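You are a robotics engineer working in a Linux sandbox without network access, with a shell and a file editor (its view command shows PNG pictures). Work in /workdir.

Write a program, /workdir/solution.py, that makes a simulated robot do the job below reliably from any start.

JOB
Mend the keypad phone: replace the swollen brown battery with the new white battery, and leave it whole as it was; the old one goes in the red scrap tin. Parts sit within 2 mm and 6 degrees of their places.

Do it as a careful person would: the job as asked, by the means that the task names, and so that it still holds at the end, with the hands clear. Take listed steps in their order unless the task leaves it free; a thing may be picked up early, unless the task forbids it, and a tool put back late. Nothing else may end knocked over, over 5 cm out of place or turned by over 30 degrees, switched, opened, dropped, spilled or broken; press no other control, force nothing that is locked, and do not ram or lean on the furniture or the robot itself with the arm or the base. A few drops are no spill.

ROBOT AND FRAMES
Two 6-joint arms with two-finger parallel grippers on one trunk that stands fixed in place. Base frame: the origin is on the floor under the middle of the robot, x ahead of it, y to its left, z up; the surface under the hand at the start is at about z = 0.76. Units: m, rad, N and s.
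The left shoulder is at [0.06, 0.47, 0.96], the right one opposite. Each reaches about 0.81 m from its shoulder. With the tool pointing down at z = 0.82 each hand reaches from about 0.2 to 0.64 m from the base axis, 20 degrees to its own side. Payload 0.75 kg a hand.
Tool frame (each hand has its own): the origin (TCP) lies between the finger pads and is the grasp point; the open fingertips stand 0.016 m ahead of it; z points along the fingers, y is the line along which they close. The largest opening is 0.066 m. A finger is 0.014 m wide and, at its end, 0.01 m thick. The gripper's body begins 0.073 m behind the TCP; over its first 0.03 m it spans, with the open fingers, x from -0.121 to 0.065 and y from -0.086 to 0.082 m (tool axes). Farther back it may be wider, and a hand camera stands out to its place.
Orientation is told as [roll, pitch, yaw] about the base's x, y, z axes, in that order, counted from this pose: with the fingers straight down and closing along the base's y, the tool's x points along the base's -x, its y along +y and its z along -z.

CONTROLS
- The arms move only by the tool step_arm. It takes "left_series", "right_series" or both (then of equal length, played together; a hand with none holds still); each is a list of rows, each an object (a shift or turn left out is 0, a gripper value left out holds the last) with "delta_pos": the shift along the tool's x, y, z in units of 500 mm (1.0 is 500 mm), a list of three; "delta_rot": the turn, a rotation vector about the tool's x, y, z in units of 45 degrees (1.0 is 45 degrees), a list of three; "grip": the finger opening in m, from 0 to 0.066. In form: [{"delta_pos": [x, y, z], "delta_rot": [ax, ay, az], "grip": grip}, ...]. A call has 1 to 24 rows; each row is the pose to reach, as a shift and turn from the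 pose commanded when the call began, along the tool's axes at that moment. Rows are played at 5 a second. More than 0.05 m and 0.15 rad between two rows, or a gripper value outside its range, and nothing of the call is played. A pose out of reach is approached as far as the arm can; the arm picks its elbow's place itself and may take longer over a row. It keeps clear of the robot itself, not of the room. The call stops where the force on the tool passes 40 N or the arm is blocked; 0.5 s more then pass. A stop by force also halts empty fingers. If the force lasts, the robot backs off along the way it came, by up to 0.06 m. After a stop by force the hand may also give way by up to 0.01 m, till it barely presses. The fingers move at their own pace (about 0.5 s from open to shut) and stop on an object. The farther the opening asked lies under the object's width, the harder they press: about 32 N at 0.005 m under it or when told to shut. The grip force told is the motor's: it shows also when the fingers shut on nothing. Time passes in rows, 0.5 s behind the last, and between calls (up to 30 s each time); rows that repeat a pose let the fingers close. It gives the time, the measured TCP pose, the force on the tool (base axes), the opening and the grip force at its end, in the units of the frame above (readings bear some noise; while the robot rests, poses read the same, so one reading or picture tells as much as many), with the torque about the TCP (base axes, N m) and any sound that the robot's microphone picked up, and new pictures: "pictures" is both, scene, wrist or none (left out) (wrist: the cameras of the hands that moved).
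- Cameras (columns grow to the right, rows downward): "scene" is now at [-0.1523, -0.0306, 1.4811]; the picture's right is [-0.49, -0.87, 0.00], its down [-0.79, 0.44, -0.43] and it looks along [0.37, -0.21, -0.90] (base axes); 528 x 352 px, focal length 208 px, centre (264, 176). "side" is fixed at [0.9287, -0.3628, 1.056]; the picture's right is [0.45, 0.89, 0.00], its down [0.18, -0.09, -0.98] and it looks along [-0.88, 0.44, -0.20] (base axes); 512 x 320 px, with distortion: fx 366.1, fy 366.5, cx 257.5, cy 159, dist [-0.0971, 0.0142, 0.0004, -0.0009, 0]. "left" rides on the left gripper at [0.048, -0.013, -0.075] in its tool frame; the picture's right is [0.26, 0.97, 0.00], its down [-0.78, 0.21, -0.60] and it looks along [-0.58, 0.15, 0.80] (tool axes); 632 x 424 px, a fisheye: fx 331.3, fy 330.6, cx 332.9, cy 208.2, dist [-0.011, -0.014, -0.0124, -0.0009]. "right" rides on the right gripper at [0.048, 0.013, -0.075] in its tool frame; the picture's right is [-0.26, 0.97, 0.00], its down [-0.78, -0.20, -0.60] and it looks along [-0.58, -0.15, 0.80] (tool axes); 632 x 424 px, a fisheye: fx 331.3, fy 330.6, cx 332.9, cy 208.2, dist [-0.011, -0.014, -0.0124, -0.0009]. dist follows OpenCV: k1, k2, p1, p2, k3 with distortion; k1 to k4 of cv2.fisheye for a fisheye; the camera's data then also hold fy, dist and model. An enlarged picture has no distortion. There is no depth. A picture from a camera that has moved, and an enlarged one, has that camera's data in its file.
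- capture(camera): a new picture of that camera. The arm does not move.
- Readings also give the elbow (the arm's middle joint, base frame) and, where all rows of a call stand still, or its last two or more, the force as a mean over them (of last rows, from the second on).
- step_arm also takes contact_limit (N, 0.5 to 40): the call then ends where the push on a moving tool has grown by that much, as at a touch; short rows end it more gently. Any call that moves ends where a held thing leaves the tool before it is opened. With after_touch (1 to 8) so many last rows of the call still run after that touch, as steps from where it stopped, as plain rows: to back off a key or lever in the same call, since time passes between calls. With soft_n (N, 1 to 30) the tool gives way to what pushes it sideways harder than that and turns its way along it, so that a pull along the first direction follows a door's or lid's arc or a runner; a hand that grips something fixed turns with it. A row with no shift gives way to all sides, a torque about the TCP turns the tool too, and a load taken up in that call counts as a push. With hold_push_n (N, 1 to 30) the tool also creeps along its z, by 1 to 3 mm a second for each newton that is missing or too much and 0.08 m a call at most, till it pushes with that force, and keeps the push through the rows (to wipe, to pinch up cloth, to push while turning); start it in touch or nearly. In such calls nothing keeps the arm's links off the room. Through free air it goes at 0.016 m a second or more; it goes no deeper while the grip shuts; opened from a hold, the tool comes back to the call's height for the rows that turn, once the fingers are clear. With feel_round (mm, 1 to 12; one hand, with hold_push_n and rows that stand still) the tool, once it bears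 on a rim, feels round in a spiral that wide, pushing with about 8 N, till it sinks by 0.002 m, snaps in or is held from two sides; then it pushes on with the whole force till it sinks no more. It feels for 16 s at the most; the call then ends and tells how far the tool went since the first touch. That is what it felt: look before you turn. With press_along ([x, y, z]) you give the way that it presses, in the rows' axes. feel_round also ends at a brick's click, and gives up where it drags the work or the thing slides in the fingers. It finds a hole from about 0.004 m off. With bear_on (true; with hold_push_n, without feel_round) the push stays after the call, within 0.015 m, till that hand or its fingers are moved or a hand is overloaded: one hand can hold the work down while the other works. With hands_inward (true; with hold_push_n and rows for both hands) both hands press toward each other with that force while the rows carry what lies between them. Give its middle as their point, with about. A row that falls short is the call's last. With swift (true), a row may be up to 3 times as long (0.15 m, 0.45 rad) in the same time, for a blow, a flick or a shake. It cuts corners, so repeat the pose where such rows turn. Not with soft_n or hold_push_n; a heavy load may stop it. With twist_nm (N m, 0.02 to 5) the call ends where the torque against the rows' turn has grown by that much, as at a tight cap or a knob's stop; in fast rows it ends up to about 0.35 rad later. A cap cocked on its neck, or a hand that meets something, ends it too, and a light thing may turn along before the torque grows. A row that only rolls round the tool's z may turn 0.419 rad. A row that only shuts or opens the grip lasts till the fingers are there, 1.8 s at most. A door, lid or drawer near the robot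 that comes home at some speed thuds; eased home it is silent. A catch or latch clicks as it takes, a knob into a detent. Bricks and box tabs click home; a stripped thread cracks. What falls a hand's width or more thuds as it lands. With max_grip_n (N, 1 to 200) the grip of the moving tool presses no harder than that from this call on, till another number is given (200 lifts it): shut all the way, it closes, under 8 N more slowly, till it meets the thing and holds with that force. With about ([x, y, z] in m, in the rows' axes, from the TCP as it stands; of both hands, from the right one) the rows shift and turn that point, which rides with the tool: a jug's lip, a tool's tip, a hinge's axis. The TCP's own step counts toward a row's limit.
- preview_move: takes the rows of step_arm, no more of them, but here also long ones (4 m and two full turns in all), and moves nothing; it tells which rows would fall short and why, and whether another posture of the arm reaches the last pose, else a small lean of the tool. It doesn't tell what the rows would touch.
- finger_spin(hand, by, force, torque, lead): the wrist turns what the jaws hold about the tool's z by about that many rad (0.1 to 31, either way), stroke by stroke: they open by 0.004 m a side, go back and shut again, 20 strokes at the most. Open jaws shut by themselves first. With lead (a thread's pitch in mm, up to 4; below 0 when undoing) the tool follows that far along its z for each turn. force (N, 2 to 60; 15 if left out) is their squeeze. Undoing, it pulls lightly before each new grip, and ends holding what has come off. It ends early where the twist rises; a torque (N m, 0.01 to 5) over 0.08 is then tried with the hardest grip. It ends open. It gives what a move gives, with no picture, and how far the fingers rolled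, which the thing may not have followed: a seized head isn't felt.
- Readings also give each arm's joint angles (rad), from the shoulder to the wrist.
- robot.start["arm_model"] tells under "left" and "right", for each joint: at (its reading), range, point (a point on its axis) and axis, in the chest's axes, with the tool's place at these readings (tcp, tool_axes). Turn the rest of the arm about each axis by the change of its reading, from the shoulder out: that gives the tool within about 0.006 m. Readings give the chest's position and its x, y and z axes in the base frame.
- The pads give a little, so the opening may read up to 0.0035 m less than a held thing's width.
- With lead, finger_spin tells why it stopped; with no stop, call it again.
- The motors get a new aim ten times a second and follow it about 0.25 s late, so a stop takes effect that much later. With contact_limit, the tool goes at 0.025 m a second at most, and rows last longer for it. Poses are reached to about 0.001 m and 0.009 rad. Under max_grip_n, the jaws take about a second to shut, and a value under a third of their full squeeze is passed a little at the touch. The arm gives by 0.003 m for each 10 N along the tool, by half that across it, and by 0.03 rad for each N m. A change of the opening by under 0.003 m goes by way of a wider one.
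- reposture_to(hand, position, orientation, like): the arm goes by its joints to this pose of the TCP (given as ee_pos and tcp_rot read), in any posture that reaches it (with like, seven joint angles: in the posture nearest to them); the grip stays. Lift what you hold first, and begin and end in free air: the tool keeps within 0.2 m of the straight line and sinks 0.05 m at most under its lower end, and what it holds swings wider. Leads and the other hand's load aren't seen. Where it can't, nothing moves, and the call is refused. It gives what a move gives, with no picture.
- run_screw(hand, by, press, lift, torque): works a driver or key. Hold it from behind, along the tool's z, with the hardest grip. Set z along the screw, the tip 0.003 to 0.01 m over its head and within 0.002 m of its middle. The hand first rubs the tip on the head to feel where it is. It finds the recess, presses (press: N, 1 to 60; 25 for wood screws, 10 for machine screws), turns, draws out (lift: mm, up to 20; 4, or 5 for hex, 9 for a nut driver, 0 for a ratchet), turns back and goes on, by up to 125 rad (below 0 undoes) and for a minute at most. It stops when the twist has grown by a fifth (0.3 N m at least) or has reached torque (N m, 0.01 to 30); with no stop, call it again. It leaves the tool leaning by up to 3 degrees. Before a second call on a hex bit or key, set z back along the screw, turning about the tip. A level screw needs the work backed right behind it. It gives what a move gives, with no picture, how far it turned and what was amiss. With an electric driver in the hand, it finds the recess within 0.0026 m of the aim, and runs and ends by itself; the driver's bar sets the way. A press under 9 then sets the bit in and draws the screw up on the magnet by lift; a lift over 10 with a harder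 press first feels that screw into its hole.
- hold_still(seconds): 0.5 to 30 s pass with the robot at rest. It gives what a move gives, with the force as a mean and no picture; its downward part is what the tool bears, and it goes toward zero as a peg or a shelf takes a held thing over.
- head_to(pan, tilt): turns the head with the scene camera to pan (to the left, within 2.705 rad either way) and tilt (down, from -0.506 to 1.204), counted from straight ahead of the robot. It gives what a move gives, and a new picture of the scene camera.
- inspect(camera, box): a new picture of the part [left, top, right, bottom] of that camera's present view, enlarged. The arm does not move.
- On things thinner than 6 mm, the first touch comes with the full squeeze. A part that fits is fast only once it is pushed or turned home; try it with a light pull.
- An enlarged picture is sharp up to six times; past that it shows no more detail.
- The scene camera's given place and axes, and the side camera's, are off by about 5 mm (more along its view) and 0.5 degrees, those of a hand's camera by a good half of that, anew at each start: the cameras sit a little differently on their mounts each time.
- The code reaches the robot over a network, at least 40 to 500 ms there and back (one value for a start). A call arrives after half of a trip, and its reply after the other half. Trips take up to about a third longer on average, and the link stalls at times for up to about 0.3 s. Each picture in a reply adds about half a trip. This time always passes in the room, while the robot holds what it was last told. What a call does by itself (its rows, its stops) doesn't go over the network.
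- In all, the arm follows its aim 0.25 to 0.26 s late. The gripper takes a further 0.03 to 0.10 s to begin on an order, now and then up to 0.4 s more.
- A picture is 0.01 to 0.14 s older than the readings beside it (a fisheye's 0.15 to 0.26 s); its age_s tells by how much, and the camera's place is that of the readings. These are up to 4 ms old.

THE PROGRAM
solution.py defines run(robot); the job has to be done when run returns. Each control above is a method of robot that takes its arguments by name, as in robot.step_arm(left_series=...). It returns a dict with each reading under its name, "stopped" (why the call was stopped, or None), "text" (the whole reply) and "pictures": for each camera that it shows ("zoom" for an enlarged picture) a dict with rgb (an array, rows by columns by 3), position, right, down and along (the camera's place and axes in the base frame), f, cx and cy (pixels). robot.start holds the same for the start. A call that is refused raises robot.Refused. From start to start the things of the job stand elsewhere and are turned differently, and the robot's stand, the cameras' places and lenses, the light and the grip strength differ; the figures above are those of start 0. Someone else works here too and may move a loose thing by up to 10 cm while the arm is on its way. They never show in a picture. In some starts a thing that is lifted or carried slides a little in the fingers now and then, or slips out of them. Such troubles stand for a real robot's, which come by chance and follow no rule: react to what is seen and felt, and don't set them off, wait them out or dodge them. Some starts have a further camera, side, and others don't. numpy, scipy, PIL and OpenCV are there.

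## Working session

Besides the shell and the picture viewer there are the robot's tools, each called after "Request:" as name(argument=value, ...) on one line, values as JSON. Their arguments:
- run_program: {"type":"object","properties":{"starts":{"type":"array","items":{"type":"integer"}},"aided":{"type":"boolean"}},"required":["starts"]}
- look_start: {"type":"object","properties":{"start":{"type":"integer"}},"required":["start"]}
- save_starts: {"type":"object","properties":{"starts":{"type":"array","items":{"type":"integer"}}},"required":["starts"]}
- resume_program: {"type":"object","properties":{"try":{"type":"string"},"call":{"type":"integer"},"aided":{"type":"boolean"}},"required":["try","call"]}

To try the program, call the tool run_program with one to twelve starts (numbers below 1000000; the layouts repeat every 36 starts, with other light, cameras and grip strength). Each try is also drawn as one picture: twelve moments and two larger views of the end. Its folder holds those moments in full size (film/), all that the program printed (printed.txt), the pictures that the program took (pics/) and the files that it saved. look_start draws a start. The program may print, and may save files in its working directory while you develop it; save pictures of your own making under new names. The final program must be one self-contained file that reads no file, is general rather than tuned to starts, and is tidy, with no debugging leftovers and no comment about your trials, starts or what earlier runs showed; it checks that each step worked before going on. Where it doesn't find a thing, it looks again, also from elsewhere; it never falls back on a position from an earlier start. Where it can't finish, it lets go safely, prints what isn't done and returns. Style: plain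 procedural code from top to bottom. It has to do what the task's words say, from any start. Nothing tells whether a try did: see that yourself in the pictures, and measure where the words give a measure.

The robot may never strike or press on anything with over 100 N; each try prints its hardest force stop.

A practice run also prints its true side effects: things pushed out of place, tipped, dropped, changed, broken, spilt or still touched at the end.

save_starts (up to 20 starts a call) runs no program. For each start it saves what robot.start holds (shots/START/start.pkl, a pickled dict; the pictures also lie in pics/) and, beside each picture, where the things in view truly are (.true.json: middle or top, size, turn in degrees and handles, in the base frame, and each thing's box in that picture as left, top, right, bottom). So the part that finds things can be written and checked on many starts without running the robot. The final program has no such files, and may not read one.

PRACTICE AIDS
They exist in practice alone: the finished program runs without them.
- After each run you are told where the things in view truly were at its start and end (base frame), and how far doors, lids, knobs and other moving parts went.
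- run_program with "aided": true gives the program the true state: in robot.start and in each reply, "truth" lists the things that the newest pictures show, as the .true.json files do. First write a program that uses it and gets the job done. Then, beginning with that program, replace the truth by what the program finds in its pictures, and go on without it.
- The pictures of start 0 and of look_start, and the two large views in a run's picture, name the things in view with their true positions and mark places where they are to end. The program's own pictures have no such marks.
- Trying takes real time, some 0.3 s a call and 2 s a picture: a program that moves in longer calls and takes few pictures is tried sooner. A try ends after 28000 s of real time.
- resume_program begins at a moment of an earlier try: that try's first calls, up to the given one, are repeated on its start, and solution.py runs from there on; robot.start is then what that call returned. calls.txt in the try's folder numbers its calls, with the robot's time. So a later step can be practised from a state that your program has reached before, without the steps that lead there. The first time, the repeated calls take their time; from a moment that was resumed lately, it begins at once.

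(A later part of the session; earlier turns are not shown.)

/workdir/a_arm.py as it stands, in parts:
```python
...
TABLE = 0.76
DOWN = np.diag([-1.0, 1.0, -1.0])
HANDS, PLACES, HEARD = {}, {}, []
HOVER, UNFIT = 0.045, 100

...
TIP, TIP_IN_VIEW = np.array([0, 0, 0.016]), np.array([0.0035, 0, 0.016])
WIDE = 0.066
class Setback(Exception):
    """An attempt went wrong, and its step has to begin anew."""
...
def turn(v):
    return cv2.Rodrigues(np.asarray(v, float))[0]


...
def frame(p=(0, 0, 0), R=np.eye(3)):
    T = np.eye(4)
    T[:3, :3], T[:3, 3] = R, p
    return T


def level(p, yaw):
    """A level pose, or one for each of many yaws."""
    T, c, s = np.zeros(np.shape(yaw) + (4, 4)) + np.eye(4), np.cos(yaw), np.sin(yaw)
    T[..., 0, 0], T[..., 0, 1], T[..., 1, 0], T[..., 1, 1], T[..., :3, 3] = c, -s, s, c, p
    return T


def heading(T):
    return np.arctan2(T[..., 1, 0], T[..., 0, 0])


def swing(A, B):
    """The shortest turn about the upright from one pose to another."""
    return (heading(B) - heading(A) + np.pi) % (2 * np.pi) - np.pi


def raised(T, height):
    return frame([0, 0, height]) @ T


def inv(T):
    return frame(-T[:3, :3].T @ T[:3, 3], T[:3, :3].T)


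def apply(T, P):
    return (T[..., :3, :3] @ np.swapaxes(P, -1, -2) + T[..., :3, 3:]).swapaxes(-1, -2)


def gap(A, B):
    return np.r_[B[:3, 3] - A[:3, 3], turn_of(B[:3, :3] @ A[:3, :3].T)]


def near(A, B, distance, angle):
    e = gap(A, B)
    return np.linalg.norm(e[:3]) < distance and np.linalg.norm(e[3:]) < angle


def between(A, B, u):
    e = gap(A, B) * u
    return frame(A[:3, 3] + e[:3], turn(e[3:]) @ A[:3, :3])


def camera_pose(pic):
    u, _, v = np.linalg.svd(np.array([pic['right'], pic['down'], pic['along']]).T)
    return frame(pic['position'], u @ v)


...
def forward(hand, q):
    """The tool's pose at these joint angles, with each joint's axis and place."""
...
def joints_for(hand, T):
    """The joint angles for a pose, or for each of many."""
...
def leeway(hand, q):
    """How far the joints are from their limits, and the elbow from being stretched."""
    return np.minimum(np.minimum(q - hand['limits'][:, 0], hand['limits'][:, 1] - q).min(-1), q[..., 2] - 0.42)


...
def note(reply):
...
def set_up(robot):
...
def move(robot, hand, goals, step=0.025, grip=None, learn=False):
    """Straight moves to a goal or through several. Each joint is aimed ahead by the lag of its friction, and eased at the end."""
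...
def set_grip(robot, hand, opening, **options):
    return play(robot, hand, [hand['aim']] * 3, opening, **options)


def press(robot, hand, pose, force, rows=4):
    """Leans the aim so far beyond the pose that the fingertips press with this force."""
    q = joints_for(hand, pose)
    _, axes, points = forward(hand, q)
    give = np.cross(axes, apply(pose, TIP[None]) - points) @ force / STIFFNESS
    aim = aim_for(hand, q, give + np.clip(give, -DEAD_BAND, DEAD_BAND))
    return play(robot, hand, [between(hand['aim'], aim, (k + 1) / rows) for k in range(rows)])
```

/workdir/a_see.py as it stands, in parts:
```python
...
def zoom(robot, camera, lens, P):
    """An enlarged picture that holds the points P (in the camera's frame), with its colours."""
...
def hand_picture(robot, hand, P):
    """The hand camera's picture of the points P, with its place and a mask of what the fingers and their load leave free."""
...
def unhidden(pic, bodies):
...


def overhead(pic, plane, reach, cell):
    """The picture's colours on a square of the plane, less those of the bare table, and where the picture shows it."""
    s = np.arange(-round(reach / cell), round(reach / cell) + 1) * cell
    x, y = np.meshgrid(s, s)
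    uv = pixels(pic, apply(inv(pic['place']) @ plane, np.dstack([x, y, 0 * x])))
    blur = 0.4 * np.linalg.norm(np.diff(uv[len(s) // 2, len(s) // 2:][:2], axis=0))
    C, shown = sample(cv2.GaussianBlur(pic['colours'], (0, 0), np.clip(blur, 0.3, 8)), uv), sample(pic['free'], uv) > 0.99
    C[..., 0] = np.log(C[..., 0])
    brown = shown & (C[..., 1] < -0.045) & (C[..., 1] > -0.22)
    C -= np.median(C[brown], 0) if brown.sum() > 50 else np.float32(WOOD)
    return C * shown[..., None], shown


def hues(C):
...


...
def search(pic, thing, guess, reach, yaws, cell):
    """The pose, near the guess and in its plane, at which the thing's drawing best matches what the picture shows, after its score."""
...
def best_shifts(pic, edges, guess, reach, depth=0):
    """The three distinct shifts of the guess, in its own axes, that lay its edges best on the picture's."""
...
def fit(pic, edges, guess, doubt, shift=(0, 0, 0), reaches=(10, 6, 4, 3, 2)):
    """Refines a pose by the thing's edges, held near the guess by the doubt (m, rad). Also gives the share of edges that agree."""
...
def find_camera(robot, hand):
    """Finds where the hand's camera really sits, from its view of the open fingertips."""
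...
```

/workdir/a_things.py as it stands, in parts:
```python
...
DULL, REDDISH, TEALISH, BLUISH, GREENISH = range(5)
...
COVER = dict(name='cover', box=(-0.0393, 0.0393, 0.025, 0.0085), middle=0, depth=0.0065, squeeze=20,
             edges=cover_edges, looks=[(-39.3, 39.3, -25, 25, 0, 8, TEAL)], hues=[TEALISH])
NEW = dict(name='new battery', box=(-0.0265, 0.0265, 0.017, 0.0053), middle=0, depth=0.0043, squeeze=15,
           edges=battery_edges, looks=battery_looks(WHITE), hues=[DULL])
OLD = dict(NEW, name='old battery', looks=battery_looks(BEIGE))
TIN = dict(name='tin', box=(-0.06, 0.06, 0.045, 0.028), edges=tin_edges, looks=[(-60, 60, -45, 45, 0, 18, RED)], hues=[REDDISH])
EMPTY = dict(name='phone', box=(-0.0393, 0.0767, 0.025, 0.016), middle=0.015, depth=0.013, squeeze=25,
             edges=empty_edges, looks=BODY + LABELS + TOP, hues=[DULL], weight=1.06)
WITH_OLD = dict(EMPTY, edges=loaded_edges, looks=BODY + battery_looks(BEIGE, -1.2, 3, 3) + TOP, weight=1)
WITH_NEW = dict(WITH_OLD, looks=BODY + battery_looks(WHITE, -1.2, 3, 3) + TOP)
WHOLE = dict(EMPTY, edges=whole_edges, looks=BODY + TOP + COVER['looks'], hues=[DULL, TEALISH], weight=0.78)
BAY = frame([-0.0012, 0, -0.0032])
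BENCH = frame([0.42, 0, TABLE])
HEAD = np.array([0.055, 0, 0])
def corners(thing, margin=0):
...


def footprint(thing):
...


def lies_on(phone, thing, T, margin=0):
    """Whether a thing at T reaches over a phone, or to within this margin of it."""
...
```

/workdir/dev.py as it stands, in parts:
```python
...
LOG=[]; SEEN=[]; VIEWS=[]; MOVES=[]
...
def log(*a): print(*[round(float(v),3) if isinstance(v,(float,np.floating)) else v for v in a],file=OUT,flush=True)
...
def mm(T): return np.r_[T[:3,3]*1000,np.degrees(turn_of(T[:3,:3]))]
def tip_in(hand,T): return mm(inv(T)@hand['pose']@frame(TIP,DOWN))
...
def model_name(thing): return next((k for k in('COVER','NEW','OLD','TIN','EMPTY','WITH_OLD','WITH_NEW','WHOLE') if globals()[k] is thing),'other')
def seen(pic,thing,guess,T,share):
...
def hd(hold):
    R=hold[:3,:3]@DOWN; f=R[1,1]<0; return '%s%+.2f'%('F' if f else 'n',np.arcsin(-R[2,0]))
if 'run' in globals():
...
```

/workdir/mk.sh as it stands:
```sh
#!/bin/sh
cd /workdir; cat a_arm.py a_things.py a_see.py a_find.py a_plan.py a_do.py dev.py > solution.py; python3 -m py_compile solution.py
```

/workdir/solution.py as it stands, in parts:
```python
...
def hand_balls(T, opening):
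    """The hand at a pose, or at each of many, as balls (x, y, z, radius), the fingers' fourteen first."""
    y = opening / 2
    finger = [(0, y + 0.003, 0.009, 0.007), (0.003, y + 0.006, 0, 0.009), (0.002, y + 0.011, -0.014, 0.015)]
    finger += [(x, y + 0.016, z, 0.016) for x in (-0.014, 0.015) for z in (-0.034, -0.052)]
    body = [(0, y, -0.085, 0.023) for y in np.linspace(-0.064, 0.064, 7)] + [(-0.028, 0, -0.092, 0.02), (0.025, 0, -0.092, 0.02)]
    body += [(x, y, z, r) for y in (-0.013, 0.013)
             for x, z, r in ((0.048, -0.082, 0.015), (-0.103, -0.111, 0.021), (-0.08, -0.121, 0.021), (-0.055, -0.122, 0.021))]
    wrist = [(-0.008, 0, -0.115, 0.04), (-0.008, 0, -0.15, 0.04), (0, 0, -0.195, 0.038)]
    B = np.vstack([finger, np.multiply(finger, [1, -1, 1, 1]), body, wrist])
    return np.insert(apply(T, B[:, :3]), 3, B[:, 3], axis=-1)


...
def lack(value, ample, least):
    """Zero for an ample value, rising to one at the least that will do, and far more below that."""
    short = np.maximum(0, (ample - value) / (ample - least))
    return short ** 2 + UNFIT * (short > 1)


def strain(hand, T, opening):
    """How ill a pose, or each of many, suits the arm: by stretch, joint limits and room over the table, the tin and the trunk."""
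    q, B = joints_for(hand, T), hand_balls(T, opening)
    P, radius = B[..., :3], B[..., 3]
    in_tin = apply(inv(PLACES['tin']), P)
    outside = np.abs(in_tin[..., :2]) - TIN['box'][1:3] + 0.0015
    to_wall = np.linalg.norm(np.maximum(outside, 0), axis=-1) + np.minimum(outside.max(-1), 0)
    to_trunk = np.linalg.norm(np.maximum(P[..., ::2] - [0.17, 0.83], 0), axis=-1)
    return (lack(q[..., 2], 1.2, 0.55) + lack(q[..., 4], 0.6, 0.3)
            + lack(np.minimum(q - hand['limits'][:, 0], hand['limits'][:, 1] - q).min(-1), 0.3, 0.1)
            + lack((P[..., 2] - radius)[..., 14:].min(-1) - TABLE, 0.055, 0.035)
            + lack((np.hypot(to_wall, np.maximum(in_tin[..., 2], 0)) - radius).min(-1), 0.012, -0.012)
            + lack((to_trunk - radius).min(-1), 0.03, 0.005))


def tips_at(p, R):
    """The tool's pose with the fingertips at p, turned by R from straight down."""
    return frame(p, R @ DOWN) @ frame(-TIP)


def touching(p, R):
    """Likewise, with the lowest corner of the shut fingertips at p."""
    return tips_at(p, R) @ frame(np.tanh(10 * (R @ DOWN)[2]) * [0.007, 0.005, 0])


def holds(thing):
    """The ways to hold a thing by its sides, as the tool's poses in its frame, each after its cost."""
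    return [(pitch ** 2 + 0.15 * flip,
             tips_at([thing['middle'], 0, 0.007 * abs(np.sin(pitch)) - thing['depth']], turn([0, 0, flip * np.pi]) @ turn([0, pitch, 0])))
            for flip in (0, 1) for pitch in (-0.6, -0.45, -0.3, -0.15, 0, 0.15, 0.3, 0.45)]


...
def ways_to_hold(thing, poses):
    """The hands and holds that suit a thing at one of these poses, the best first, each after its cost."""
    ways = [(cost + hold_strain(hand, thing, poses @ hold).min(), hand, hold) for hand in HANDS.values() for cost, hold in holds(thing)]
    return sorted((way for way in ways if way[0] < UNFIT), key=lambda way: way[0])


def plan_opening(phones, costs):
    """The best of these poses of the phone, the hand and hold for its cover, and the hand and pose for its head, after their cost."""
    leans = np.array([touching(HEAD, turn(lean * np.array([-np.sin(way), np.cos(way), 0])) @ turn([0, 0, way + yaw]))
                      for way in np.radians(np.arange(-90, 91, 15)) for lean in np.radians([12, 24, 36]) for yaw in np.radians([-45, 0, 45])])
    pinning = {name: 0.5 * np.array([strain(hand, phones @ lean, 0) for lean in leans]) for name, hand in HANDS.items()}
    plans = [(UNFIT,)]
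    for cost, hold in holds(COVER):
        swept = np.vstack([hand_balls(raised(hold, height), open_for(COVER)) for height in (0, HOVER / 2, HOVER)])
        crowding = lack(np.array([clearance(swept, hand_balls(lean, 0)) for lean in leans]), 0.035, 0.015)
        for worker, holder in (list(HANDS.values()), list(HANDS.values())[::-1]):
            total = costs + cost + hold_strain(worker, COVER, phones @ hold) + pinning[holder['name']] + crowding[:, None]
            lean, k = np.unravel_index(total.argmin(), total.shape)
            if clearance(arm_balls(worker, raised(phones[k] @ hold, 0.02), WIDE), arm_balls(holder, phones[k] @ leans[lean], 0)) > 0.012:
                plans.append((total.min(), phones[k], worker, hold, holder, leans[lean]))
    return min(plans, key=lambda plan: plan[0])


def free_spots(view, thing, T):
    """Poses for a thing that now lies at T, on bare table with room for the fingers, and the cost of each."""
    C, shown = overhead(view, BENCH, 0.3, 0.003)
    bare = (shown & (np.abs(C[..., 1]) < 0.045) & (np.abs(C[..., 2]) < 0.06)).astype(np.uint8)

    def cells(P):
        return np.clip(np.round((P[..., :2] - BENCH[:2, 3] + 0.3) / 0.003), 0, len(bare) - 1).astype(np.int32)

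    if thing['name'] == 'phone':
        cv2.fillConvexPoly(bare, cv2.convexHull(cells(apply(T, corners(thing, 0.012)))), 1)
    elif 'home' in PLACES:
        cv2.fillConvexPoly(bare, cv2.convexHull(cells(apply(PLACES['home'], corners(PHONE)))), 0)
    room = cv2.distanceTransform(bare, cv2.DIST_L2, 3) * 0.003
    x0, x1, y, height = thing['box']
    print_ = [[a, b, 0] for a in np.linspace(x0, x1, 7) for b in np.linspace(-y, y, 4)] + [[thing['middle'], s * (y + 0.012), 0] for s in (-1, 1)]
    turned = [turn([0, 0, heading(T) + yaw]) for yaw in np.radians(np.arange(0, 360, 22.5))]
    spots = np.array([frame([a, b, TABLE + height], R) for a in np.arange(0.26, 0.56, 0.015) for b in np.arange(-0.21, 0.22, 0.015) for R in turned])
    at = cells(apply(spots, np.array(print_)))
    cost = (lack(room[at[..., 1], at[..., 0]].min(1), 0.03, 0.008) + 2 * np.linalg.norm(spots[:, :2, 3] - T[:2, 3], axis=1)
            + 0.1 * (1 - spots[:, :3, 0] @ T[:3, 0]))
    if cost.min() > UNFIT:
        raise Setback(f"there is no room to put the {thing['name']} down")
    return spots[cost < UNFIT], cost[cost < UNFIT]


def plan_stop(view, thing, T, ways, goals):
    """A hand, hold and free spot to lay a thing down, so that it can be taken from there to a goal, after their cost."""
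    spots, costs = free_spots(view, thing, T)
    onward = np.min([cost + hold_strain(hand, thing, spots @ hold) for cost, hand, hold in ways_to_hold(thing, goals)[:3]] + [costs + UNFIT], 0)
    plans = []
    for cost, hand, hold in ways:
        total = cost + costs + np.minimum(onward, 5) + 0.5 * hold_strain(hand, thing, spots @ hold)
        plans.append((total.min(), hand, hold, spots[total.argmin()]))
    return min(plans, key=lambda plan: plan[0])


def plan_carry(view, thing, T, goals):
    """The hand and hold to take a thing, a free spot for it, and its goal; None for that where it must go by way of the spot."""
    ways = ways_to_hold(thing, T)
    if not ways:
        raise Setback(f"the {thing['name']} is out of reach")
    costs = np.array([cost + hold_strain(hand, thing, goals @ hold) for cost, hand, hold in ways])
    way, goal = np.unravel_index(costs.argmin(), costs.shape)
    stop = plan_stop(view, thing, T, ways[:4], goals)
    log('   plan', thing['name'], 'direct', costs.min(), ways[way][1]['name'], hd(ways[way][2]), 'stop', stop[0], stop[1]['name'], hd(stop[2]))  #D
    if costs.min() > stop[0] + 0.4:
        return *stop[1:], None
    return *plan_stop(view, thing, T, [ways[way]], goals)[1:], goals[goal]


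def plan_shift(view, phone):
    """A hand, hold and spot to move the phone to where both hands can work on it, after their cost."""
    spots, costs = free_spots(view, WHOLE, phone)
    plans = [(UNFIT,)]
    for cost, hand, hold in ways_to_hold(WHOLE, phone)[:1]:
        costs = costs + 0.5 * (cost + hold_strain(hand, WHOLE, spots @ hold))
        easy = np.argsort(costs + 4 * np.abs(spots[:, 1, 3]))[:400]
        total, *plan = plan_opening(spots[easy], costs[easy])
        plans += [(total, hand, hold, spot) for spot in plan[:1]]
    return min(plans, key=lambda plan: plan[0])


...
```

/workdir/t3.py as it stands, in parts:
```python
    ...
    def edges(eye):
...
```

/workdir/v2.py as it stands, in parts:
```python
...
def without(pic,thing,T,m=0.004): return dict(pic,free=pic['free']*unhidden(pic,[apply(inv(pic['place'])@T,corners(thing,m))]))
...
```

```bash
cd /workdir && cat > a_find.py <<'E'


# ---------------------------------------------------------------- finding things

def track(pic, thing, guess, doubt):
    """The pose of a thing that is known to within some mm, and the share of its edges that agree."""
    best = (guess, 0)
    for shift in best_shifts(pic, thing['edges'], guess, 0.0045):
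        if best[1] < 0.93:
            found = fit(pic, thing['edges'], guess, doubt, shift)
            best = found if found[1] > best[1] + 0.03 else best
    seen(pic, thing, guess, *best)  #D
    return best


def identify(pic, thing, guess, reach, halves=(0,)):
    """Likewise for a thing that is only roughly known and may lie aslant."""
    best, rng = (guess, 0), np.random.default_rng(0)
    matches = [search(pic, thing, guess, reach, half + np.radians(np.arange(-15, 16, 3)), 0.001) for half in halves]
    starts = [T for score, T in sorted(matches, key=lambda match: -match[0]) if score > 0.25]
    for k in range(16 * len(starts)):
        if best[1] < 0.93:
            start = best[0] if k % 4 == 3 else starts[k % 4 % len(starts)]
            start = start @ frame(rng.normal(0, 0.002 * (k > 1), 3), turn(rng.normal(0, 0.12 * (k > 1), 3) * [1, 1, 0.1]))
            found = fit(pic, thing['edges'], start, (0.01, 0.1), reaches=(30, 20, 12, 8, 5, 3, 2)[k // 4 % 3:])
            best = found if found[1] > best[1] + 0.03 else best
    seen(pic, thing, guess, *best)  #D
    return best


def follow(pic, thing, guess, doubt, reach):
    """Tracks a thing, and seeks it farther off where that fits badly."""
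    best = track(pic, thing, guess, doubt)
    found = identify(pic, thing, guess, reach) if best[1] < 0.82 else best
    return found if 1 - found[1] < 0.45 * (1 - best[1]) else best


def peer(robot, hand, P=np.zeros((0, 3))):
    """The hand's picture of the points P. It also tells how the load sits in the fingers, and leaves the load out."""
    if not hand['load']:
        return hand_picture(robot, hand, P)
    thing, T = hand['load'], hand['pose'] @ hand['held']
    pic = hand_picture(robot, hand, np.vstack([P, apply(T, corners(thing, 0.006))]))
    found, share = follow(pic, thing, T, (0.003, 0.03), 0.012)
    if share < 0.45 or not has_hold(hand, thing):
        raise Setback(f"the {thing['name']} does not sit in the fingers as it should")
    hand['held'] = inv(hand['pose']) @ found
    return without(pic, thing, found, 0.0006)


def look(robot, hand, thing, guess, rough=False):
    """The thing's pose as the hand's camera sees it."""
    pic = peer(robot, hand, apply(guess, corners(thing, 0.03 if rough else 0.008)))
    if not rough:
        T, share = follow(pic, thing, guess, (0.0015, 0.008), 0.025)
    elif thing['edges'] is battery_edges:
        turned = search(pic, thing, guess, 0.035, np.radians(np.arange(0, 360, 15)), 0.003)[1]
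        T, share = identify(pic, thing, turned, 0.012, (0, np.pi))
    else:
        T, share = identify(pic, thing, guess, 0.035)
    if share < (0.62 if rough else 0.5):
        raise Setback(f"the {thing['name']} is not where it was")
    PLACES[thing['name']] = T
    return T


def sits(robot, hand, T, body, part, place, slack):
    """Whether the hand's camera sees a part in its place on the phone, each told by its edges."""
    pic = peer(robot, hand, apply(T, corners(WHOLE, 0.008)))
    T, share = track(pic, dict(edges=body), T, (0.0015, 0.008))
    found, part_share = track(pic, dict(edges=part), T @ place, (0.0015, 0.03))
    log('   sits', mm(inv(T @ place) @ found), share, part_share)  #D
    return share > 0.55 and part_share > 0.7 and near(found, T @ place, slack, 30 * slack)


def park(robot, hand):
    """Draws the hand back and takes it out of the scene camera's view."""
    home = frame([0.30, 0.36 * hand['side'], 0.98], DOWN)
    if not hand['parked']:
        back = (TABLE + 0.08 - hand['pose'][2, 3]) / -hand['pose'][2, 2]
        if back > 0.005:
            move(robot, hand, hand['pose'] @ frame([0, 0, -back]), 0.015)
        move(robot, hand, home, 0.04, WIDE)
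        note(robot.reposture_to(hand=hand['name'], position=home[:3, 3].tolist(), orientation=[0, 0, 0],
                                like=np.insert(joints_for(hand, home), 2, 0).tolist()))
        hand.update(aim=between(home, hand['pose'], 0.5), parked=True)
    if not hand['sighted']:
        find_camera(robot, hand)


def survey(robot):
    """The scene camera's picture of the bench. It also finds the tin."""
    lens = robot.head_to(pan=0, tilt=0.95)['pictures']['scene']
    bench = np.array([[x, y, 0] for x in (-0.23, 0.23) for y in (-0.32, 0.32)])
    view = zoom(robot, 'scene', lens, apply(inv(camera_pose(lens)) @ BENCH, bench))
    view = dict(view, place=camera_pose(view), free=unhidden(view, []))
    VIEWS.append((len(LOG) - 1, dict(PLACES)))  #D
    find(robot, view, [TIN], 0.4)
    return view


def from_above(robot, hand):
    """A hand camera's picture of its half of the bench."""
    move(robot, hand, frame([0.27, 0.1 * hand['side'], 1.03], DOWN), 0.04)
    pic = hand_picture(robot, hand, apply(BENCH, np.array([[x, y * hand['side'], 0] for x in (-0.2, 0.2) for y in (-0.08, 0.3)])))
    park(robot, hand)
    return pic


def spy(view, thing, around, reach):
    """The score and pose of the thing's best match on the table, near a pose."""
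    start = level([*around[:2, 3], TABLE + thing['box'][3]], heading(around))
    T = search(view, thing, start, reach, np.radians(np.arange(0, 360, 15)), 0.003)[1]
    yaws = np.radians(np.arange(-9, 10, 3))
    score, T = search(view, thing, T, 0.008, np.r_[yaws, yaws + np.pi], 0.001)
    log('   spy', model_name(thing), reach, float(score), mm(T)[[0, 1, 5]])  #D
    return score * thing.get('weight', 1), T


def find(robot, view, forms, sure, but=None):
    """Which of its forms a thing has, and its pose, passing over a like thing. Where the scene leaves doubt, the hands look too."""
    name, matches = forms[0]['name'], []
    for hand in (None, *HANDS.values()):
        pic = from_above(robot, hand) if hand else view
        if but and but['name'] in PLACES:
            pic = without(pic, but, PLACES[but['name']], 0.004)
        matches += [(*spy(pic, form, *area), form) for form in forms for area in ((PLACES.get(name, BENCH), 0.02), (BENCH, 0.28))]
        score, T, form = max(matches, key=lambda match: match[0])
        if score > sure:
            break
    if score < 0.75 * sure:
        raise Setback(f'the {name} is not to be seen')
    PLACES[name] = T
    return form, T


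def find_part(robot, view, thing, but=None):
    """The pose of the cover or of a battery, with the way round and the slant at which a hand saw it last."""
    last = PLACES.get(thing['name'])
    T = find(robot, view, [thing], 0.7, but)[1]
    if last is not None:
        T = T @ level([0, 0, 0], np.pi * (abs(swing(last, T)) > np.pi / 2))
        if near(T, last, 0.03, 0.6):
            T = level(T[:3, 3], swing(last, T)) @ frame(R=last[:3, :3])
    PLACES[thing['name']] = T
    return T


def find_in_bay(thing, phone):
    """The pose of a battery that the scene shows in the phone's bay, turned as a hand saw it there last."""
    T = phone @ BAY
    last = PLACES.get(thing['name'], T)
    return frame(T[:3, 3], last[:3, :3]) if near(T, last, 0.045, 4) else T
E
cat > a_plan.py <<'E'


# ---------------------------------------------------------------- room and reach

def hand_balls(T, opening):
    """The hand at a pose, or at each of many, as balls (x, y, z, radius), the fingers' fourteen first."""
    y = opening / 2
    finger = [(0, y + 0.003, 0.009, 0.007), (0.003, y + 0.006, 0, 0.009), (0.002, y + 0.011, -0.014, 0.015)]
    finger += [(x, y + 0.016, z, 0.016) for x in (-0.014, 0.015) for z in (-0.034, -0.052)]
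    body = [(0, y, -0.085, 0.023) for y in np.linspace(-0.064, 0.064, 7)] + [(-0.028, 0, -0.092, 0.02), (0.025, 0, -0.092, 0.02)]
    body += [(x, y, z, r) for y in (-0.013, 0.013)
             for x, z, r in ((0.048, -0.082, 0.015), (-0.103, -0.111, 0.021), (-0.08, -0.121, 0.021), (-0.055, -0.122, 0.021))]
    wrist = [(-0.008, 0, -0.115, 0.04), (-0.008, 0, -0.15, 0.04), (0, 0, -0.195, 0.038)]
    B = np.vstack([finger, np.multiply(finger, [1, -1, 1, 1]), body, wrist])
    return np.insert(apply(T, B[:, :3]), 3, B[:, 3], axis=-1)


def arm_balls(hand, T, opening):
    elbow, wrist = forward(hand, joints_for(hand, T))[2][2:4]
    return np.vstack([hand_balls(T, opening), np.linspace([*elbow, 0.036], [*wrist, 0.036], 7)])


def clearance(A, B):
    return (np.linalg.norm(A[:, None, :3] - B[:, :3], axis=2) - A[:, None, 3] - B[:, 3]).min()


def lack(value, ample, least):
    """Zero for an ample value, rising to one at the least that will do, and far more below that."""
    short = np.maximum(0, (ample - value) / (ample - least))
    return short ** 2 + UNFIT * (short > 1)


def strain(hand, T, opening):
    """How ill a pose, or each of many, suits the arm: by stretch, joint limits and room over the table, the tin and the trunk."""
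    q, B = joints_for(hand, T), hand_balls(T, opening)
    P, radius = B[..., :3], B[..., 3]
    in_tin = apply(inv(PLACES['tin']), P)
    outside = np.abs(in_tin[..., :2]) - TIN['box'][1:3] + 0.0015
    to_wall = np.linalg.norm(np.maximum(outside, 0), axis=-1) + np.minimum(outside.max(-1), 0)
    to_trunk = np.linalg.norm(np.maximum(P[..., ::2] - [0.17, 0.83], 0), axis=-1)
    return (lack(q[..., 2], 1.2, 0.55) + lack(q[..., 4], 0.6, 0.3) + lack(leeway(hand, q), 0.3, 0.1)
            + lack((P[..., 2] - radius)[..., 14:].min(-1) - TABLE, 0.055, 0.035)
            + lack((np.hypot(to_wall, np.maximum(in_tin[..., 2], 0)) - radius).min(-1), 0.012, -0.012)
            + lack((to_trunk - radius).min(-1), 0.04, 0.005))


def tips_at(p, R):
    """The tool's pose with the fingertips at p, turned by R from straight down."""
    return frame(p, R @ DOWN) @ frame(-TIP)


def touching(p, R):
    """Likewise, with the lowest corner of the shut fingertips at p."""
    return tips_at(p, R) @ frame(np.tanh(10 * (R @ DOWN)[2]) * [0.007, 0.005, 0])


def holds(thing):
    """The ways to hold a thing by its sides, as the tool's poses in its frame, each after its cost.
    The camera has to see the phone's head past the cover."""
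    return [(pitch ** 2 + (0.15 if flip else lack(pitch, 0.1, -0.2) * (thing is COVER)),
             tips_at([thing['middle'], 0, 0.007 * abs(np.sin(pitch)) - thing['depth']], turn([0, 0, flip]) @ turn([0, pitch, 0])))
            for flip in (0, np.pi) for pitch in (-0.6, -0.45, -0.3, -0.15, 0, 0.15, 0.3, 0.45)]


def span(thing, hold):
    """The width of a thing between the fingers."""
    return 2 * thing['box'][1 if abs(hold[0, 1]) > 0.7 else 2]


def failures(hand, hold):
    """The cost of trying once more what has gone wrong."""
    return sum(0.05 + 0.25 * near(hold, other, 0.012, 0.2) for other in hand['failed'])


def hold_strain(hand, thing, T, hold):
    opening = span(thing, hold) + SLACK
    return np.maximum(strain(hand, T @ hold, opening), strain(hand, raised(T @ hold, HOVER), opening))


def carry_strain(hand, thing, T, goals, hold):
    """The strain at each of these goals and on the level way there from T, on which no joint may have to go the long way round."""
    way = np.array([level(T[:3, 3] + u * (goals[..., :3, 3] - T[:3, 3]), heading(T) + u * swing(T, goals)) for u in np.linspace(0, 1, 4)])
    way = raised(way, 0.04) @ hold
    stride = np.abs(np.diff(joints_for(hand, way), axis=0)).max((0, -1))
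    return np.maximum(hold_strain(hand, thing, goals, hold), strain(hand, way[1:3], span(thing, hold)).max(0)) + lack(-stride, -0.5, -2)


def ways_to_hold(thing, poses):
    """The hands and holds that suit a thing at one of these poses, the best first, each after its cost."""
    ways = [(cost + failures(hand, hold) + hold_strain(hand, thing, poses, hold).min(), hand, hold)
            for hand in HANDS.values() for cost, hold in holds(thing)]
    return sorted((way for way in ways if way[0] < UNFIT), key=lambda way: way[0])


def bare(C):
    return (np.abs(C[..., 1]) < 0.045) & (np.abs(C[..., 2]) < 0.06)


def cells(P):
    """Where points lie in the bench's overhead picture."""
    return np.clip(np.round((P[..., :2] - BENCH[:2, 3] + 0.3) / 0.003), 0, 200).astype(np.int32)


def ways_to_take(view, thing, T, anywhere):
    """Likewise for a thing at T, by the room that the fingers find: beside its middle or, if anywhere will do, toward or at its ends."""
    C = overhead(view, raised(BENCH, T[2, 3] - TABLE), 0.3, 0.003)[0]
    taken = ~bare(C) & (hues(C) != BLUISH)
    length = thing['box'][1] - thing['box'][0]
    sites = [frame([u * length, 0, 0]) for u in (0, -0.3, 0.3)] + [level([0, 0, 0], np.pi / 2)] * (length + SLACK < WIDE)
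    ways = []
    for k, site in enumerate(sites if anywhere else sites[:1]):
        fingers = [[[x, side * (span(thing, site) / 2 + y), 0] for x in (-0.006, 0, 0.006) for y in (0.008, 0.012, 0.016)] for side in (-1, 1)]
        at = cells(apply(T @ site, np.array(fingers)))
        extra = 0.6 * (k > 0) + 2.5 * taken[at[..., 1], at[..., 0]].mean(1).max()
        ways += [(cost + extra + (k > 0) * (failures(hand, site @ hold) - failures(hand, hold)), hand, site @ hold)
                 for cost, hand, hold in ways_to_hold(thing, T @ site)]
    return sorted(ways, key=lambda way: way[0])


def plan_opening(phones, costs):
    """The best of these poses of the phone, the hand and hold for its cover, and the hand and pose for its head, after their cost."""
    leans = np.array([touching(HEAD, turn(lean * np.array([-np.sin(way), np.cos(way), 0])) @ turn([0, 0, way + yaw]))
                      for way in np.radians(np.arange(-90, 91, 15)) for lean in np.radians([12, 24, 36]) for yaw in np.radians([-45, 0, 45])])
    pinning = {name: np.array([0.5 * strain(hand, phones @ lean, 0) + failures(hand, lean) for lean in leans]) for name, hand in HANDS.items()}
    plans = [(UNFIT,)]
    for cost, hold in holds(COVER):
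        swept = np.vstack([hand_balls(raised(hold, height), span(COVER, hold) + SLACK) for height in (0, HOVER / 2, HOVER)])
        crowding = lack(np.array([clearance(swept, hand_balls(lean, 0)) for lean in leans]), 0.035, 0.015)
        for worker, holder in (list(HANDS.values()), list(HANDS.values())[::-1]):
            total = costs + cost + failures(worker, hold) + hold_strain(worker, COVER, phones, hold) + pinning[holder['name']] + crowding[:, None]
            lean, k = np.unravel_index(total.argmin(), total.shape)
            if clearance(arm_balls(worker, raised(phones[k] @ hold, 0.02), WIDE), arm_balls(holder, phones[k] @ leans[lean], 0)) > 0.012:
                plans.append((total.min(), phones[k], worker, hold, holder, leans[lean]))
    return min(plans, key=lambda plan: plan[0])


def free_spots(view, thing, T):
    """Poses for a thing that now lies at T, on bare table with room for the fingers, and the cost of each."""
    C, shown = overhead(view, BENCH, 0.3, 0.003)
    free = (shown & bare(C)).astype(np.uint8)
    if thing['name'] == 'phone':
        cv2.fillConvexPoly(free, cv2.convexHull(cells(apply(T, corners(thing, 0.012)))), 1)
    elif 'home' in PLACES:
        cv2.fillConvexPoly(free, cv2.convexHull(cells(apply(PLACES['home'], corners(WHOLE, 0.008)))), 0)
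    room = cv2.distanceTransform(free, cv2.DIST_L2, 3) * 0.003
    x, y, yaw = (v.ravel() for v in np.meshgrid(np.arange(0.275, 0.56, 0.015), np.arange(-0.21, 0.22, 0.015), np.arange(16) * np.pi / 8))
    spots = level(np.c_[x, y, 0 * x + TABLE + thing['box'][3]], heading(T) + yaw)
    fingers = [[thing['middle'], side * (thing['box'][2] + 0.012), 0] for side in (-1, 1)]
    at = cells(apply(spots, np.vstack([footprint(thing), fingers])))
    cost = lack(room[at[..., 1], at[..., 0]].min(1), 0.03, 0.008) + 2 * np.hypot(x - T[0, 3], y - T[1, 3]) + 0.1 * (1 - np.cos(yaw))
    if cost.min() > UNFIT:
        raise Setback(f"there is no room to put the {thing['name']} down")
    return spots[cost < UNFIT], cost[cost < UNFIT]


def plan_stop(view, thing, T, ways, goals):
    """A hand, hold and free spot to lay a thing down, so that it can be taken from there to a goal, after their cost."""
    spots, costs = free_spots(view, thing, T)
    onward = np.full(len(spots), 5.0)
    for cost, hand, hold in ways_to_hold(thing, goals)[:4]:
        goal = goals[hold_strain(hand, thing, goals, hold).argmin()]
        onward = np.minimum(onward, cost + carry_strain(hand, thing, goal, spots, hold))
    totals = np.array([cost + costs + onward + 0.5 * carry_strain(hand, thing, T, spots, hold) for cost, hand, hold in ways[:4]])
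    if not ways or totals.min() > UNFIT / 2:
        raise Setback(f"the {thing['name']} is out of reach")
    way, spot = np.unravel_index(totals.argmin(), totals.shape)
    return totals.min(), *ways[way][1:], spots[spot]


def plan_carry(view, thing, T, goals, anywhere=True, direct=True):
    """The hand and hold to take a thing, a free spot for it, and its goal; None for that where it must go by way of the spot."""
    by_spot, *stop = plan_stop(view, thing, T, ways_to_take(view, thing, T, anywhere), goals)
    ways = ways_to_take(view, thing, T, False) * direct
    costs = np.array([cost + carry_strain(hand, thing, T, goals, hold) for cost, hand, hold in ways])
    log('   plan', thing['name'], 'stop', by_spot, stop[0]['name'], hd(stop[1]), mm(stop[2])[[0, 1, 5]], *[('direct', round(costs.min(), 2), w[1]['name'], hd(w[2])) for w in ways[costs.min(1).argmin():][:1]] if ways else [])  #D
    if not ways or costs.min() > by_spot + 0.4:
        return *stop, None
    way, goal = np.unravel_index(costs.argmin(), costs.shape)
    return *plan_stop(view, thing, goals[goal], [ways[way]], goals)[1:], goals[goal]


def plan_shift(view, phone):
    """A hand, hold and spot to move the phone to where both hands can work on it, after their cost."""
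    spots, costs = free_spots(view, WHOLE, phone)
    plans = [(UNFIT,)]
    for cost, hand, hold in ways_to_hold(WHOLE, phone)[:1]:
        costs = costs + 0.5 * (cost + carry_strain(hand, WHOLE, phone, spots, hold))
        easy = np.argsort(costs + 4 * np.abs(spots[:, 1, 3]))[:400]
        total, *plan = plan_opening(spots[easy], costs[easy])
        plans += [(total, hand, hold, spot) for spot in plan[:1]]
    return min(plans, key=lambda plan: plan[0])
E
cat > a_do.py <<'E'


# ---------------------------------------------------------------- handling things

def tool_for(hand, T, place, height=0):
    """The tool's pose that puts the load, or the empty tool, at this height over a place given in the frame T."""
    return T @ raised(place, height) @ inv(hand['held'])


def come_over(robot, hand, thing, T, hold, place=np.eye(4), grip=WIDE):
    """Brings the empty hand over a place on a thing and looks. Notes how far the hand's view of the bench lies off the scene's."""
    hand['hold'] = hold
    move(robot, hand, raised(T @ place @ hold, HOVER), 0.035, grip)
    found = look(robot, hand, thing, T, rough=True)
    hand['offset'] = frame(np.clip(found[:3, 3] - T[:3, 3], [-0.02, -0.02, -0.008], [0.02, 0.02, 0.008]))
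    return found


def close_in(robot, hand, thing, T, place, stages, grip=None):
    """Lowers the hand toward a place on the thing, and looks again after each stage: a height, or several in a row."""
    for heights in stages:
        goals = np.array([tool_for(hand, T, place, height) for height in np.atleast_1d(heights)])
        if leeway(hand, joints_for(hand, goals)).min() < 0:
            raise Setback(f"the {thing['name']} is too far off for the {hand['name']} arm")
        move(robot, hand, goals, 0.006, grip, learn=True)
        T = look(robot, hand, thing, T)
        log('   close', hand['name'], heights, gap(tool_for(hand, T, place, np.atleast_1d(heights)[-1]) @ frame(TIP), hand['pose'] @ frame(TIP)) * [1000, 1000, 1000, 57, 57, 57])  #D
    return T


def has_hold(hand, thing):
    return abs(hand['opening'] + 0.001 - span(thing, hand['hold'])) < 0.0035


def take(robot, hand, thing, spot, base, T, place=np.eye(4)):
    """Grips a thing that has this place on a base at T, or is that base itself. The spot is where it can be laid down."""
    hold = hand['hold']
    for k, stages in enumerate([[0.028, 0.014, 0]] + [[(0.016, 0)]] * 4):
        T = close_in(robot, hand, base, T, place @ hold, stages, span(thing, hold) + SLACK)
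        miss = gap(T @ place @ hold @ frame(TIP), hand['pose'] @ frame(TIP))
        if abs(miss[2]) < 0.0011 and np.hypot(*miss[:2]) < 0.0025 or miss[2] > (0.004 if k else 0.007):
            break
    if abs(miss[2]) > 0.0025:
        raise Setback(f"the fingers do not get down to the {thing['name']}")
    set_grip(robot, hand, span(thing, hold) - 0.012, max_grip_n=thing['squeeze'])
    if not has_hold(hand, thing):
        raise Setback(f"the fingers missed the {thing['name']}")
    hand.update(load=thing, held=inv(hold), spot=spot)
    return T


def lift(robot, hand):
    move(robot, hand, raised(hand['pose'], 0.02), 0.003)
    peer(robot, hand)


def pick_up(robot, hand, thing, T, hold, spot):
    found = come_over(robot, hand, thing, T, hold)
    if abs(swing(T, found)) > 0.4 or not near(T, found, 1, 0.15) and hold_strain(hand, thing, frame(T[:3, 3], found[:3, :3]), hold) > UNFIT:
        raise Setback(f"the {thing['name']} lies otherwise than it seemed")
    take(robot, hand, thing, spot, thing, found)
    lift(robot, hand)


def height_over_table(hand, tool):
    """How high the load's lowest corner is with the tool at this pose."""
    return apply(tool @ hand['held'], corners(hand['load']))[:, 2].min() - TABLE - hand['offset'][2, 3]


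def carry(robot, hand, goal):
    """Takes the load over its goal, low but clear of the phone and the tin."""
    ends = hand['pose'], goal @ hand['hold']
    way = apply(inv(hand['offset'] @ PLACES['tin']), np.linspace(*((end @ hand['held'])[:3, 3] for end in ends), 30))
    to_tin = np.linalg.norm(np.maximum(np.abs(way[:, :2]) - TIN['box'][1:3], 0), axis=1).min()
    height = 0.042 if to_tin < np.linalg.norm(corners(hand['load']), axis=1).max() + 0.012 else 0.028
    move(robot, hand, [raised(end, height - height_over_table(hand, end)) for end in ends], 0.02)


def release(robot, hand):
    thing = hand['load']
    PLACES[thing['name']] = hand['pose'] @ hand['held']
    hand.update(load=None, held=np.eye(4))
    set_grip(robot, hand, span(thing, hand['hold']) + SLACK)


def lower(robot, hand):
    """Lowers the load till something bears it, and lets go."""
    start, lags = hand['pose'], []
    try:
        for depth in np.arange(0.005, height_over_table(hand, start) + 0.02, 0.005):
            move(robot, hand, raised(start, -depth), 0.006)
            lags.append(hand['pose'][2, 3] - start[2, 3] + depth)
            if len(lags) > 2 and lags[-1] > np.median(lags[:-1]) + 0.0035:
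                break
        log('   lags', np.array(lags) * 1000, 'height', height_over_table(hand, hand['pose']) * 1000)  #D
    finally:
        release(robot, hand)


def lay_down(robot, hand):
    """Lays the load on its spot or, if the way there has failed before, where it is."""
    spot, hand['spot'] = hand['spot'], None
    if spot is not None:
        carry(robot, hand, hand['offset'] @ spot)
    lower(robot, hand)


def clear_hands(robot):
    """Lays down what a hand still holds, and parks both."""
    for hand in sorted(HANDS.values(), key=lambda hand: hand['load'] is not None):
        if hand['load'] and has_hold(hand, hand['load']):
            lay_down(robot, hand)
        elif hand['load']:
            release(robot, hand)
        park(robot, hand)


def put_aside(robot, view, thing, T, goal, anywhere=True):
    """Lays a thing on a free spot from which it can be taken to its goal."""
    clear_hands(robot)
    hand, hold, spot, _ = plan_carry(view, thing, T, goal[None], anywhere, direct=False)
    pick_up(robot, hand, thing, T, hold, spot)
    lay_down(robot, hand)


def seat(robot, hand, form, phone, place):
    """Sets the load into its place on the phone, from a height at which it is just clear of it, and lets go."""
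    carry(robot, hand, phone @ place)
    peer(robot, hand)
    pushes = 0
    for k in range(10):
        phone = close_in(robot, hand, form, phone, place, [(CLEAR + 0.014, CLEAR)])
        miss = gap(phone @ raised(place, CLEAR), hand['pose'] @ hand['held'])
        if np.hypot(*miss[:2]) < 0.0012 + 0.0002 * k and abs(miss[2]) < 0.002 and pushes < 4:
            pushes += 1
            move(robot, hand, tool_for(hand, phone, place, -0.0015), 0.0025)
            phone = look(robot, hand, form, phone)
            log('   seated', mm(inv(phone @ place) @ hand['pose'] @ hand['held']))  #D
            if near(hand['pose'] @ hand['held'], phone @ place, 0.0025, 0.05):
                return release(robot, hand)
    raise Setback(f"the {hand['load']['name']} does not go into its place")


def install(robot, view, thing, T, form, phone, place):
    """Takes a loose part to its place on the phone or, if it cannot go there at once, to a spot from which it can."""
    hand, hold, spot, goal = plan_carry(view, thing, T, (phone @ place)[None], direct=not lies_on(phone, thing, T))
    if goal is None:
        pick_up(robot, hand, thing, T, hold, spot)
        return lay_down(robot, hand)
    # The part will hide some of the phone, so the empty hand sights it first.
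    phone = come_over(robot, hand, form, phone, hold, place)
    pick_up(robot, hand, thing, T, hold, spot)
    seat(robot, hand, form, phone, place)


def sight(robot, thing, base, phone, place):
    """Brings the hand that suits a part over the part's place on the phone, and gives it with the pose of the base that it sees."""
    for _, hand, hold in ways_to_hold(thing, phone @ place):
        return hand, come_over(robot, hand, base, phone, hold, place)
    raise Setback('the phone is out of reach')


def is_closed(robot, hand, phone, slack):
    return sits(robot, hand, phone, head_edges, cover_edges, np.eye(4), slack)


# ---------------------------------------------------------------- the job
# Each step begins with a look at the bench, does what is next to do, and tells whether all of it was done.

def pull_cover(robot, view, T, worker, hold, holder, lean):
    """One hand holds the phone down by its head while the other pulls the cover off."""
    spot = plan_stop(view, COVER, T, [(0, worker, hold)], T[None])[3]
    log('   worker', worker['name'], hd(hold), 'holder', mm(lean @ frame(R=DOWN))[3:], 'spot', mm(spot)[[0, 1, 5]])  #D
    pinned = come_over(robot, holder, WHOLE, T, lean, grip=0)
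    pinned = close_in(robot, holder, WHOLE, pinned, lean, [0.028, 0.013])
    move(robot, worker, raised(T @ hold, HOVER) @ frame([0, 0, -0.06]), 0.035)
    found = take(robot, worker, COVER, spot, WHOLE, come_over(robot, worker, WHOLE, T, hold, grip=span(COVER, hold) + SLACK))
    PLACES.setdefault('home', T)
    pinned = look(robot, holder, WHOLE, pinned)
    move(robot, holder, pinned @ lean, 0.003)
    press(robot, holder, pinned @ lean, [0, 0, -20], 6)
    move(robot, worker, found @ frame([0, 0, 0.012]) @ hold, 0.0015)
    move(robot, worker, found @ frame([-0.012, 0, 0.022]) @ hold, 0.004)
    press(robot, holder, pinned @ lean, [0, 0, 0])
    park(robot, holder)
    peer(robot, worker)
    lay_down(robot, worker)


def open_phone(robot, view):
    form, phone = find(robot, view, [WHOLE, WITH_OLD], 0.55)
    if form is WITH_OLD or 'cover' in PLACES:
        PLACES.setdefault('cover', phone)
        cover = find_part(robot, view, COVER)
        if form is WITH_OLD and not lies_on(phone, COVER, cover):
            if near(phone, PLACES.get('home', phone), 0.03, 0.3):
                PLACES.pop('home', None)
            return True
        if form is WITH_OLD or not is_closed(robot, *sight(robot, COVER, COVER, phone, np.eye(4)), 0.002):
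            return put_aside(robot, view, COVER, cover, phone)
        clear_hands(robot)
    cost, *plan = plan_opening(phone[None], 0)
    log('   plan opening', cost)  #D
    if cost > 0.9:
        shifted, *shift = plan_shift(view, phone)
        log('   plan shift', shifted, *[mm(s)[[0, 1, 5]] for s in shift[2:]])  #D
        if shifted + 0.3 < cost:
            hand, hold, spot = shift
            pick_up(robot, hand, WHOLE, phone, hold, spot)
            PLACES.setdefault('home', phone)
            return lay_down(robot, hand)
    if not plan:
        raise Setback('the phone is out of reach')
    pull_cover(robot, view, *plan)


def scrap_old_battery(robot, view):
    tin, untouched = PLACES['tin'], 'old battery' not in PLACES
    form, phone = find(robot, view, [WITH_OLD, EMPTY], 0.65)
    find_part(robot, view, NEW)
    T = find_in_bay(OLD, phone) if form is WITH_OLD else find_part(robot, view, OLD, but=NEW)
    if (np.abs((inv(tin) @ T)[:2, 3]) < [0.048, 0.033]).all():
        return True
    goals = np.array([tin @ level([x, 0, -0.0185], yaw) for x in (-0.012, 0, 0.012) for yaw in np.arange(16) * np.pi / 8])
    hand, hold, spot, goal = plan_carry(view, OLD, T, goals, anywhere=not near(T, phone @ BAY, 0.005, 0.3))
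    if untouched and form is WITH_OLD:
        take(robot, hand, OLD, spot, WITH_OLD, come_over(robot, hand, WITH_OLD, phone, hold, BAY), BAY)
        lift(robot, hand)
    else:
        pick_up(robot, hand, OLD, T, hold, spot)
    if goal is None:
        return lay_down(robot, hand)
    carry(robot, hand, hand['offset'] @ goal)
    close_in(robot, hand, TIN, look(robot, hand, TIN, hand['offset'] @ tin, rough=True), inv(tin) @ goal, [0.025])
    lower(robot, hand)


def put_phone_back(robot, view, phone):
    home = PLACES.get('home', phone)
    if near(phone, home, 0.025, 0.25):
        return True
    clear_hands(robot)
    cover = find_part(robot, view, COVER)
    if lies_on(home, COVER, cover, 0.012):
        return put_aside(robot, view, COVER, cover, home)
    hand, hold, spot, goal = plan_carry(view, WITH_NEW, phone, home[None], anywhere=False)
    pick_up(robot, hand, WITH_NEW, phone, hold, spot if goal is None else goal)
    lay_down(robot, hand)


def fit_new_battery(robot, view):
    form, phone = find(robot, view, [EMPTY, WITH_NEW], 0.72)
    if form is EMPTY:
        return install(robot, view, NEW, find_part(robot, view, NEW, but=OLD), EMPTY, phone, BAY)
    if sits(robot, *sight(robot, NEW, dict(WITH_NEW, edges=phone_edges), phone, BAY), phone_edges, face_edges, BAY, 0.0016):
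        return put_phone_back(robot, view, phone)
    T = find_in_bay(NEW, phone)
    put_aside(robot, view, NEW, T, phone @ BAY, anywhere=not near(T, phone @ BAY, 0.005, 0.3))


def press_cover(robot, hand, phone):
    """Presses the cover home with the shut fingertips. Tells whether it is flush, and has snapped in or had the hardest press."""
    tips = touching([0, 0, 0], hand['hold'][:3, :3] @ DOWN)
    for force in (10, 17, 24):
        set_grip(robot, hand, 0)
        phone = close_in(robot, hand, WHOLE, phone, tips, [(0.04, 0.026), 0.013])
        move(robot, hand, phone @ tips, 0.004)
        press(robot, hand, phone @ tips, [0, 0, -force])
        log('   press', force, tip_in(hand, phone), LOG[-1][2][hand['name'] + '_contact_force'])  #D
        move(robot, hand, raised(phone @ tips, 0.025), 0.005)
        set_grip(robot, hand, WIDE)
        sounds = ' '.join(HEARD)
        if is_closed(robot, hand, phone, 0.0015) and (sounds.rfind('snap') > sounds.rfind('pop') or force > 20):
            return True


def close_phone(robot, view):
    form, phone = find(robot, view, [WITH_NEW, WHOLE], 0.55)
    cover = find_part(robot, view, COVER)
    if form is WITH_NEW:
        return install(robot, view, COVER, cover, WITH_NEW, phone, frame([-0.0005, 0, 0]))
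    hand, found = sight(robot, COVER, COVER, phone, np.eye(4))
    if is_closed(robot, hand, found, 0.003):
        return press_cover(robot, hand, found)
    put_aside(robot, view, COVER, find_part(robot, view, COVER), phone)


STEPS = [(open_phone, 'taking the cover off'), (scrap_old_battery, 'putting the old battery in the tin'),
         (fit_new_battery, 'fitting the new battery'), (close_phone, 'closing the cover')]


def run(robot):
    set_up(robot)
    done, tries = 0, 0
    while done < len(STEPS) and tries < 16:
        log(STEPS[done][0].__name__, 'call', len(LOG) - 1)  #D
        tries += 1
        try:
            clear_hands(robot)
            if STEPS[done][0](robot, survey(robot)):
                done, tries = done + 1, 0
        except (Setback, robot.Refused) as setback:
            log('SETBACK', setback)  #D
            print(f'Setback: {setback}')
            for hand in HANDS.values():
                hand.update(bias=np.zeros(6), failed=hand['failed'] + [hand['hold']] * (not hand['parked']))
        for hand in HANDS.values():
            hand['failed'] *= tries > 0
    for _ in range(4):
        try:
            clear_hands(robot)
        except (Setback, robot.Refused) as setback:
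            print(f'Setback: {setback}')
    print('Not done: ' + ', '.join(name for _, name in STEPS[done:]) if done < len(STEPS) else 'The phone is mended.')
E
python3 - <<'E'
def sub(f,a,b,n=1):
    s=open(f).read(); assert s.count(a)>=1,(f,a); open(f,'w').write(s.replace(a,b))
sub('a_arm.py','HOVER, UNFIT = 0.045, 100','HOVER, CLEAR, SLACK, UNFIT = 0.045, 0.0115, 0.01, 100')
sub('a_see.py','''def overhead(''','''def without(pic, thing, T, margin):
    return dict(pic, free=pic['free'] * unhidden(pic, [apply(inv(pic['place']) @ T, corners(thing, margin))]))


def overhead(''')
sub('dev.py',"""    R=hold[:3,:3]@DOWN; f=R[1,1]<0; return '%s%+.2f'%('F' if f else 'n',np.arcsin(-R[2,0]))""","""    R=hold[:3,:3]@DOWN; f=R[1,1]<0; x=apply(hold,TIP[None])[0,0]; return '%s%+.2f'%('E' if abs(R[1,1])<0.5 else 'F' if f else 'n',np.arcsin(-R[2,0]))+('' if abs(x)<1e-4 else '@%.0f'%(1000*x))""")
E
./mk.sh; cat p2.py | head -30
```

```text
from p1 import *
for s in range(36):
    rb,P,N=load(s); t0=time.time(); b=plan_opening(P[None],0)
    if b[0]>=UNFIT: o='NONE'
    else:
        c,_,w,hold,h,T=b; z=-T[:3,2]
        A=np.vstack([arm_balls(w,raised(P@hold,e),0.06) for e in(0,.025,HOVER)])
        o='%.2f %-5s %s q2 %.2f | az %4.0f lean %2.0f q2 %.2f clr %2.0f'%(c,w['name'],hd(hold),joints_for(w,P@hold)[2],np.degrees(np.arctan2(z[1],z[0])),np.degrees(np.arccos(z[2])),joints_for(h,P@T)[2],1000*clearance(A,arm_balls(h,P@T,0)))
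    print(s,o,'%.1f'%(time.time()-t0))
```

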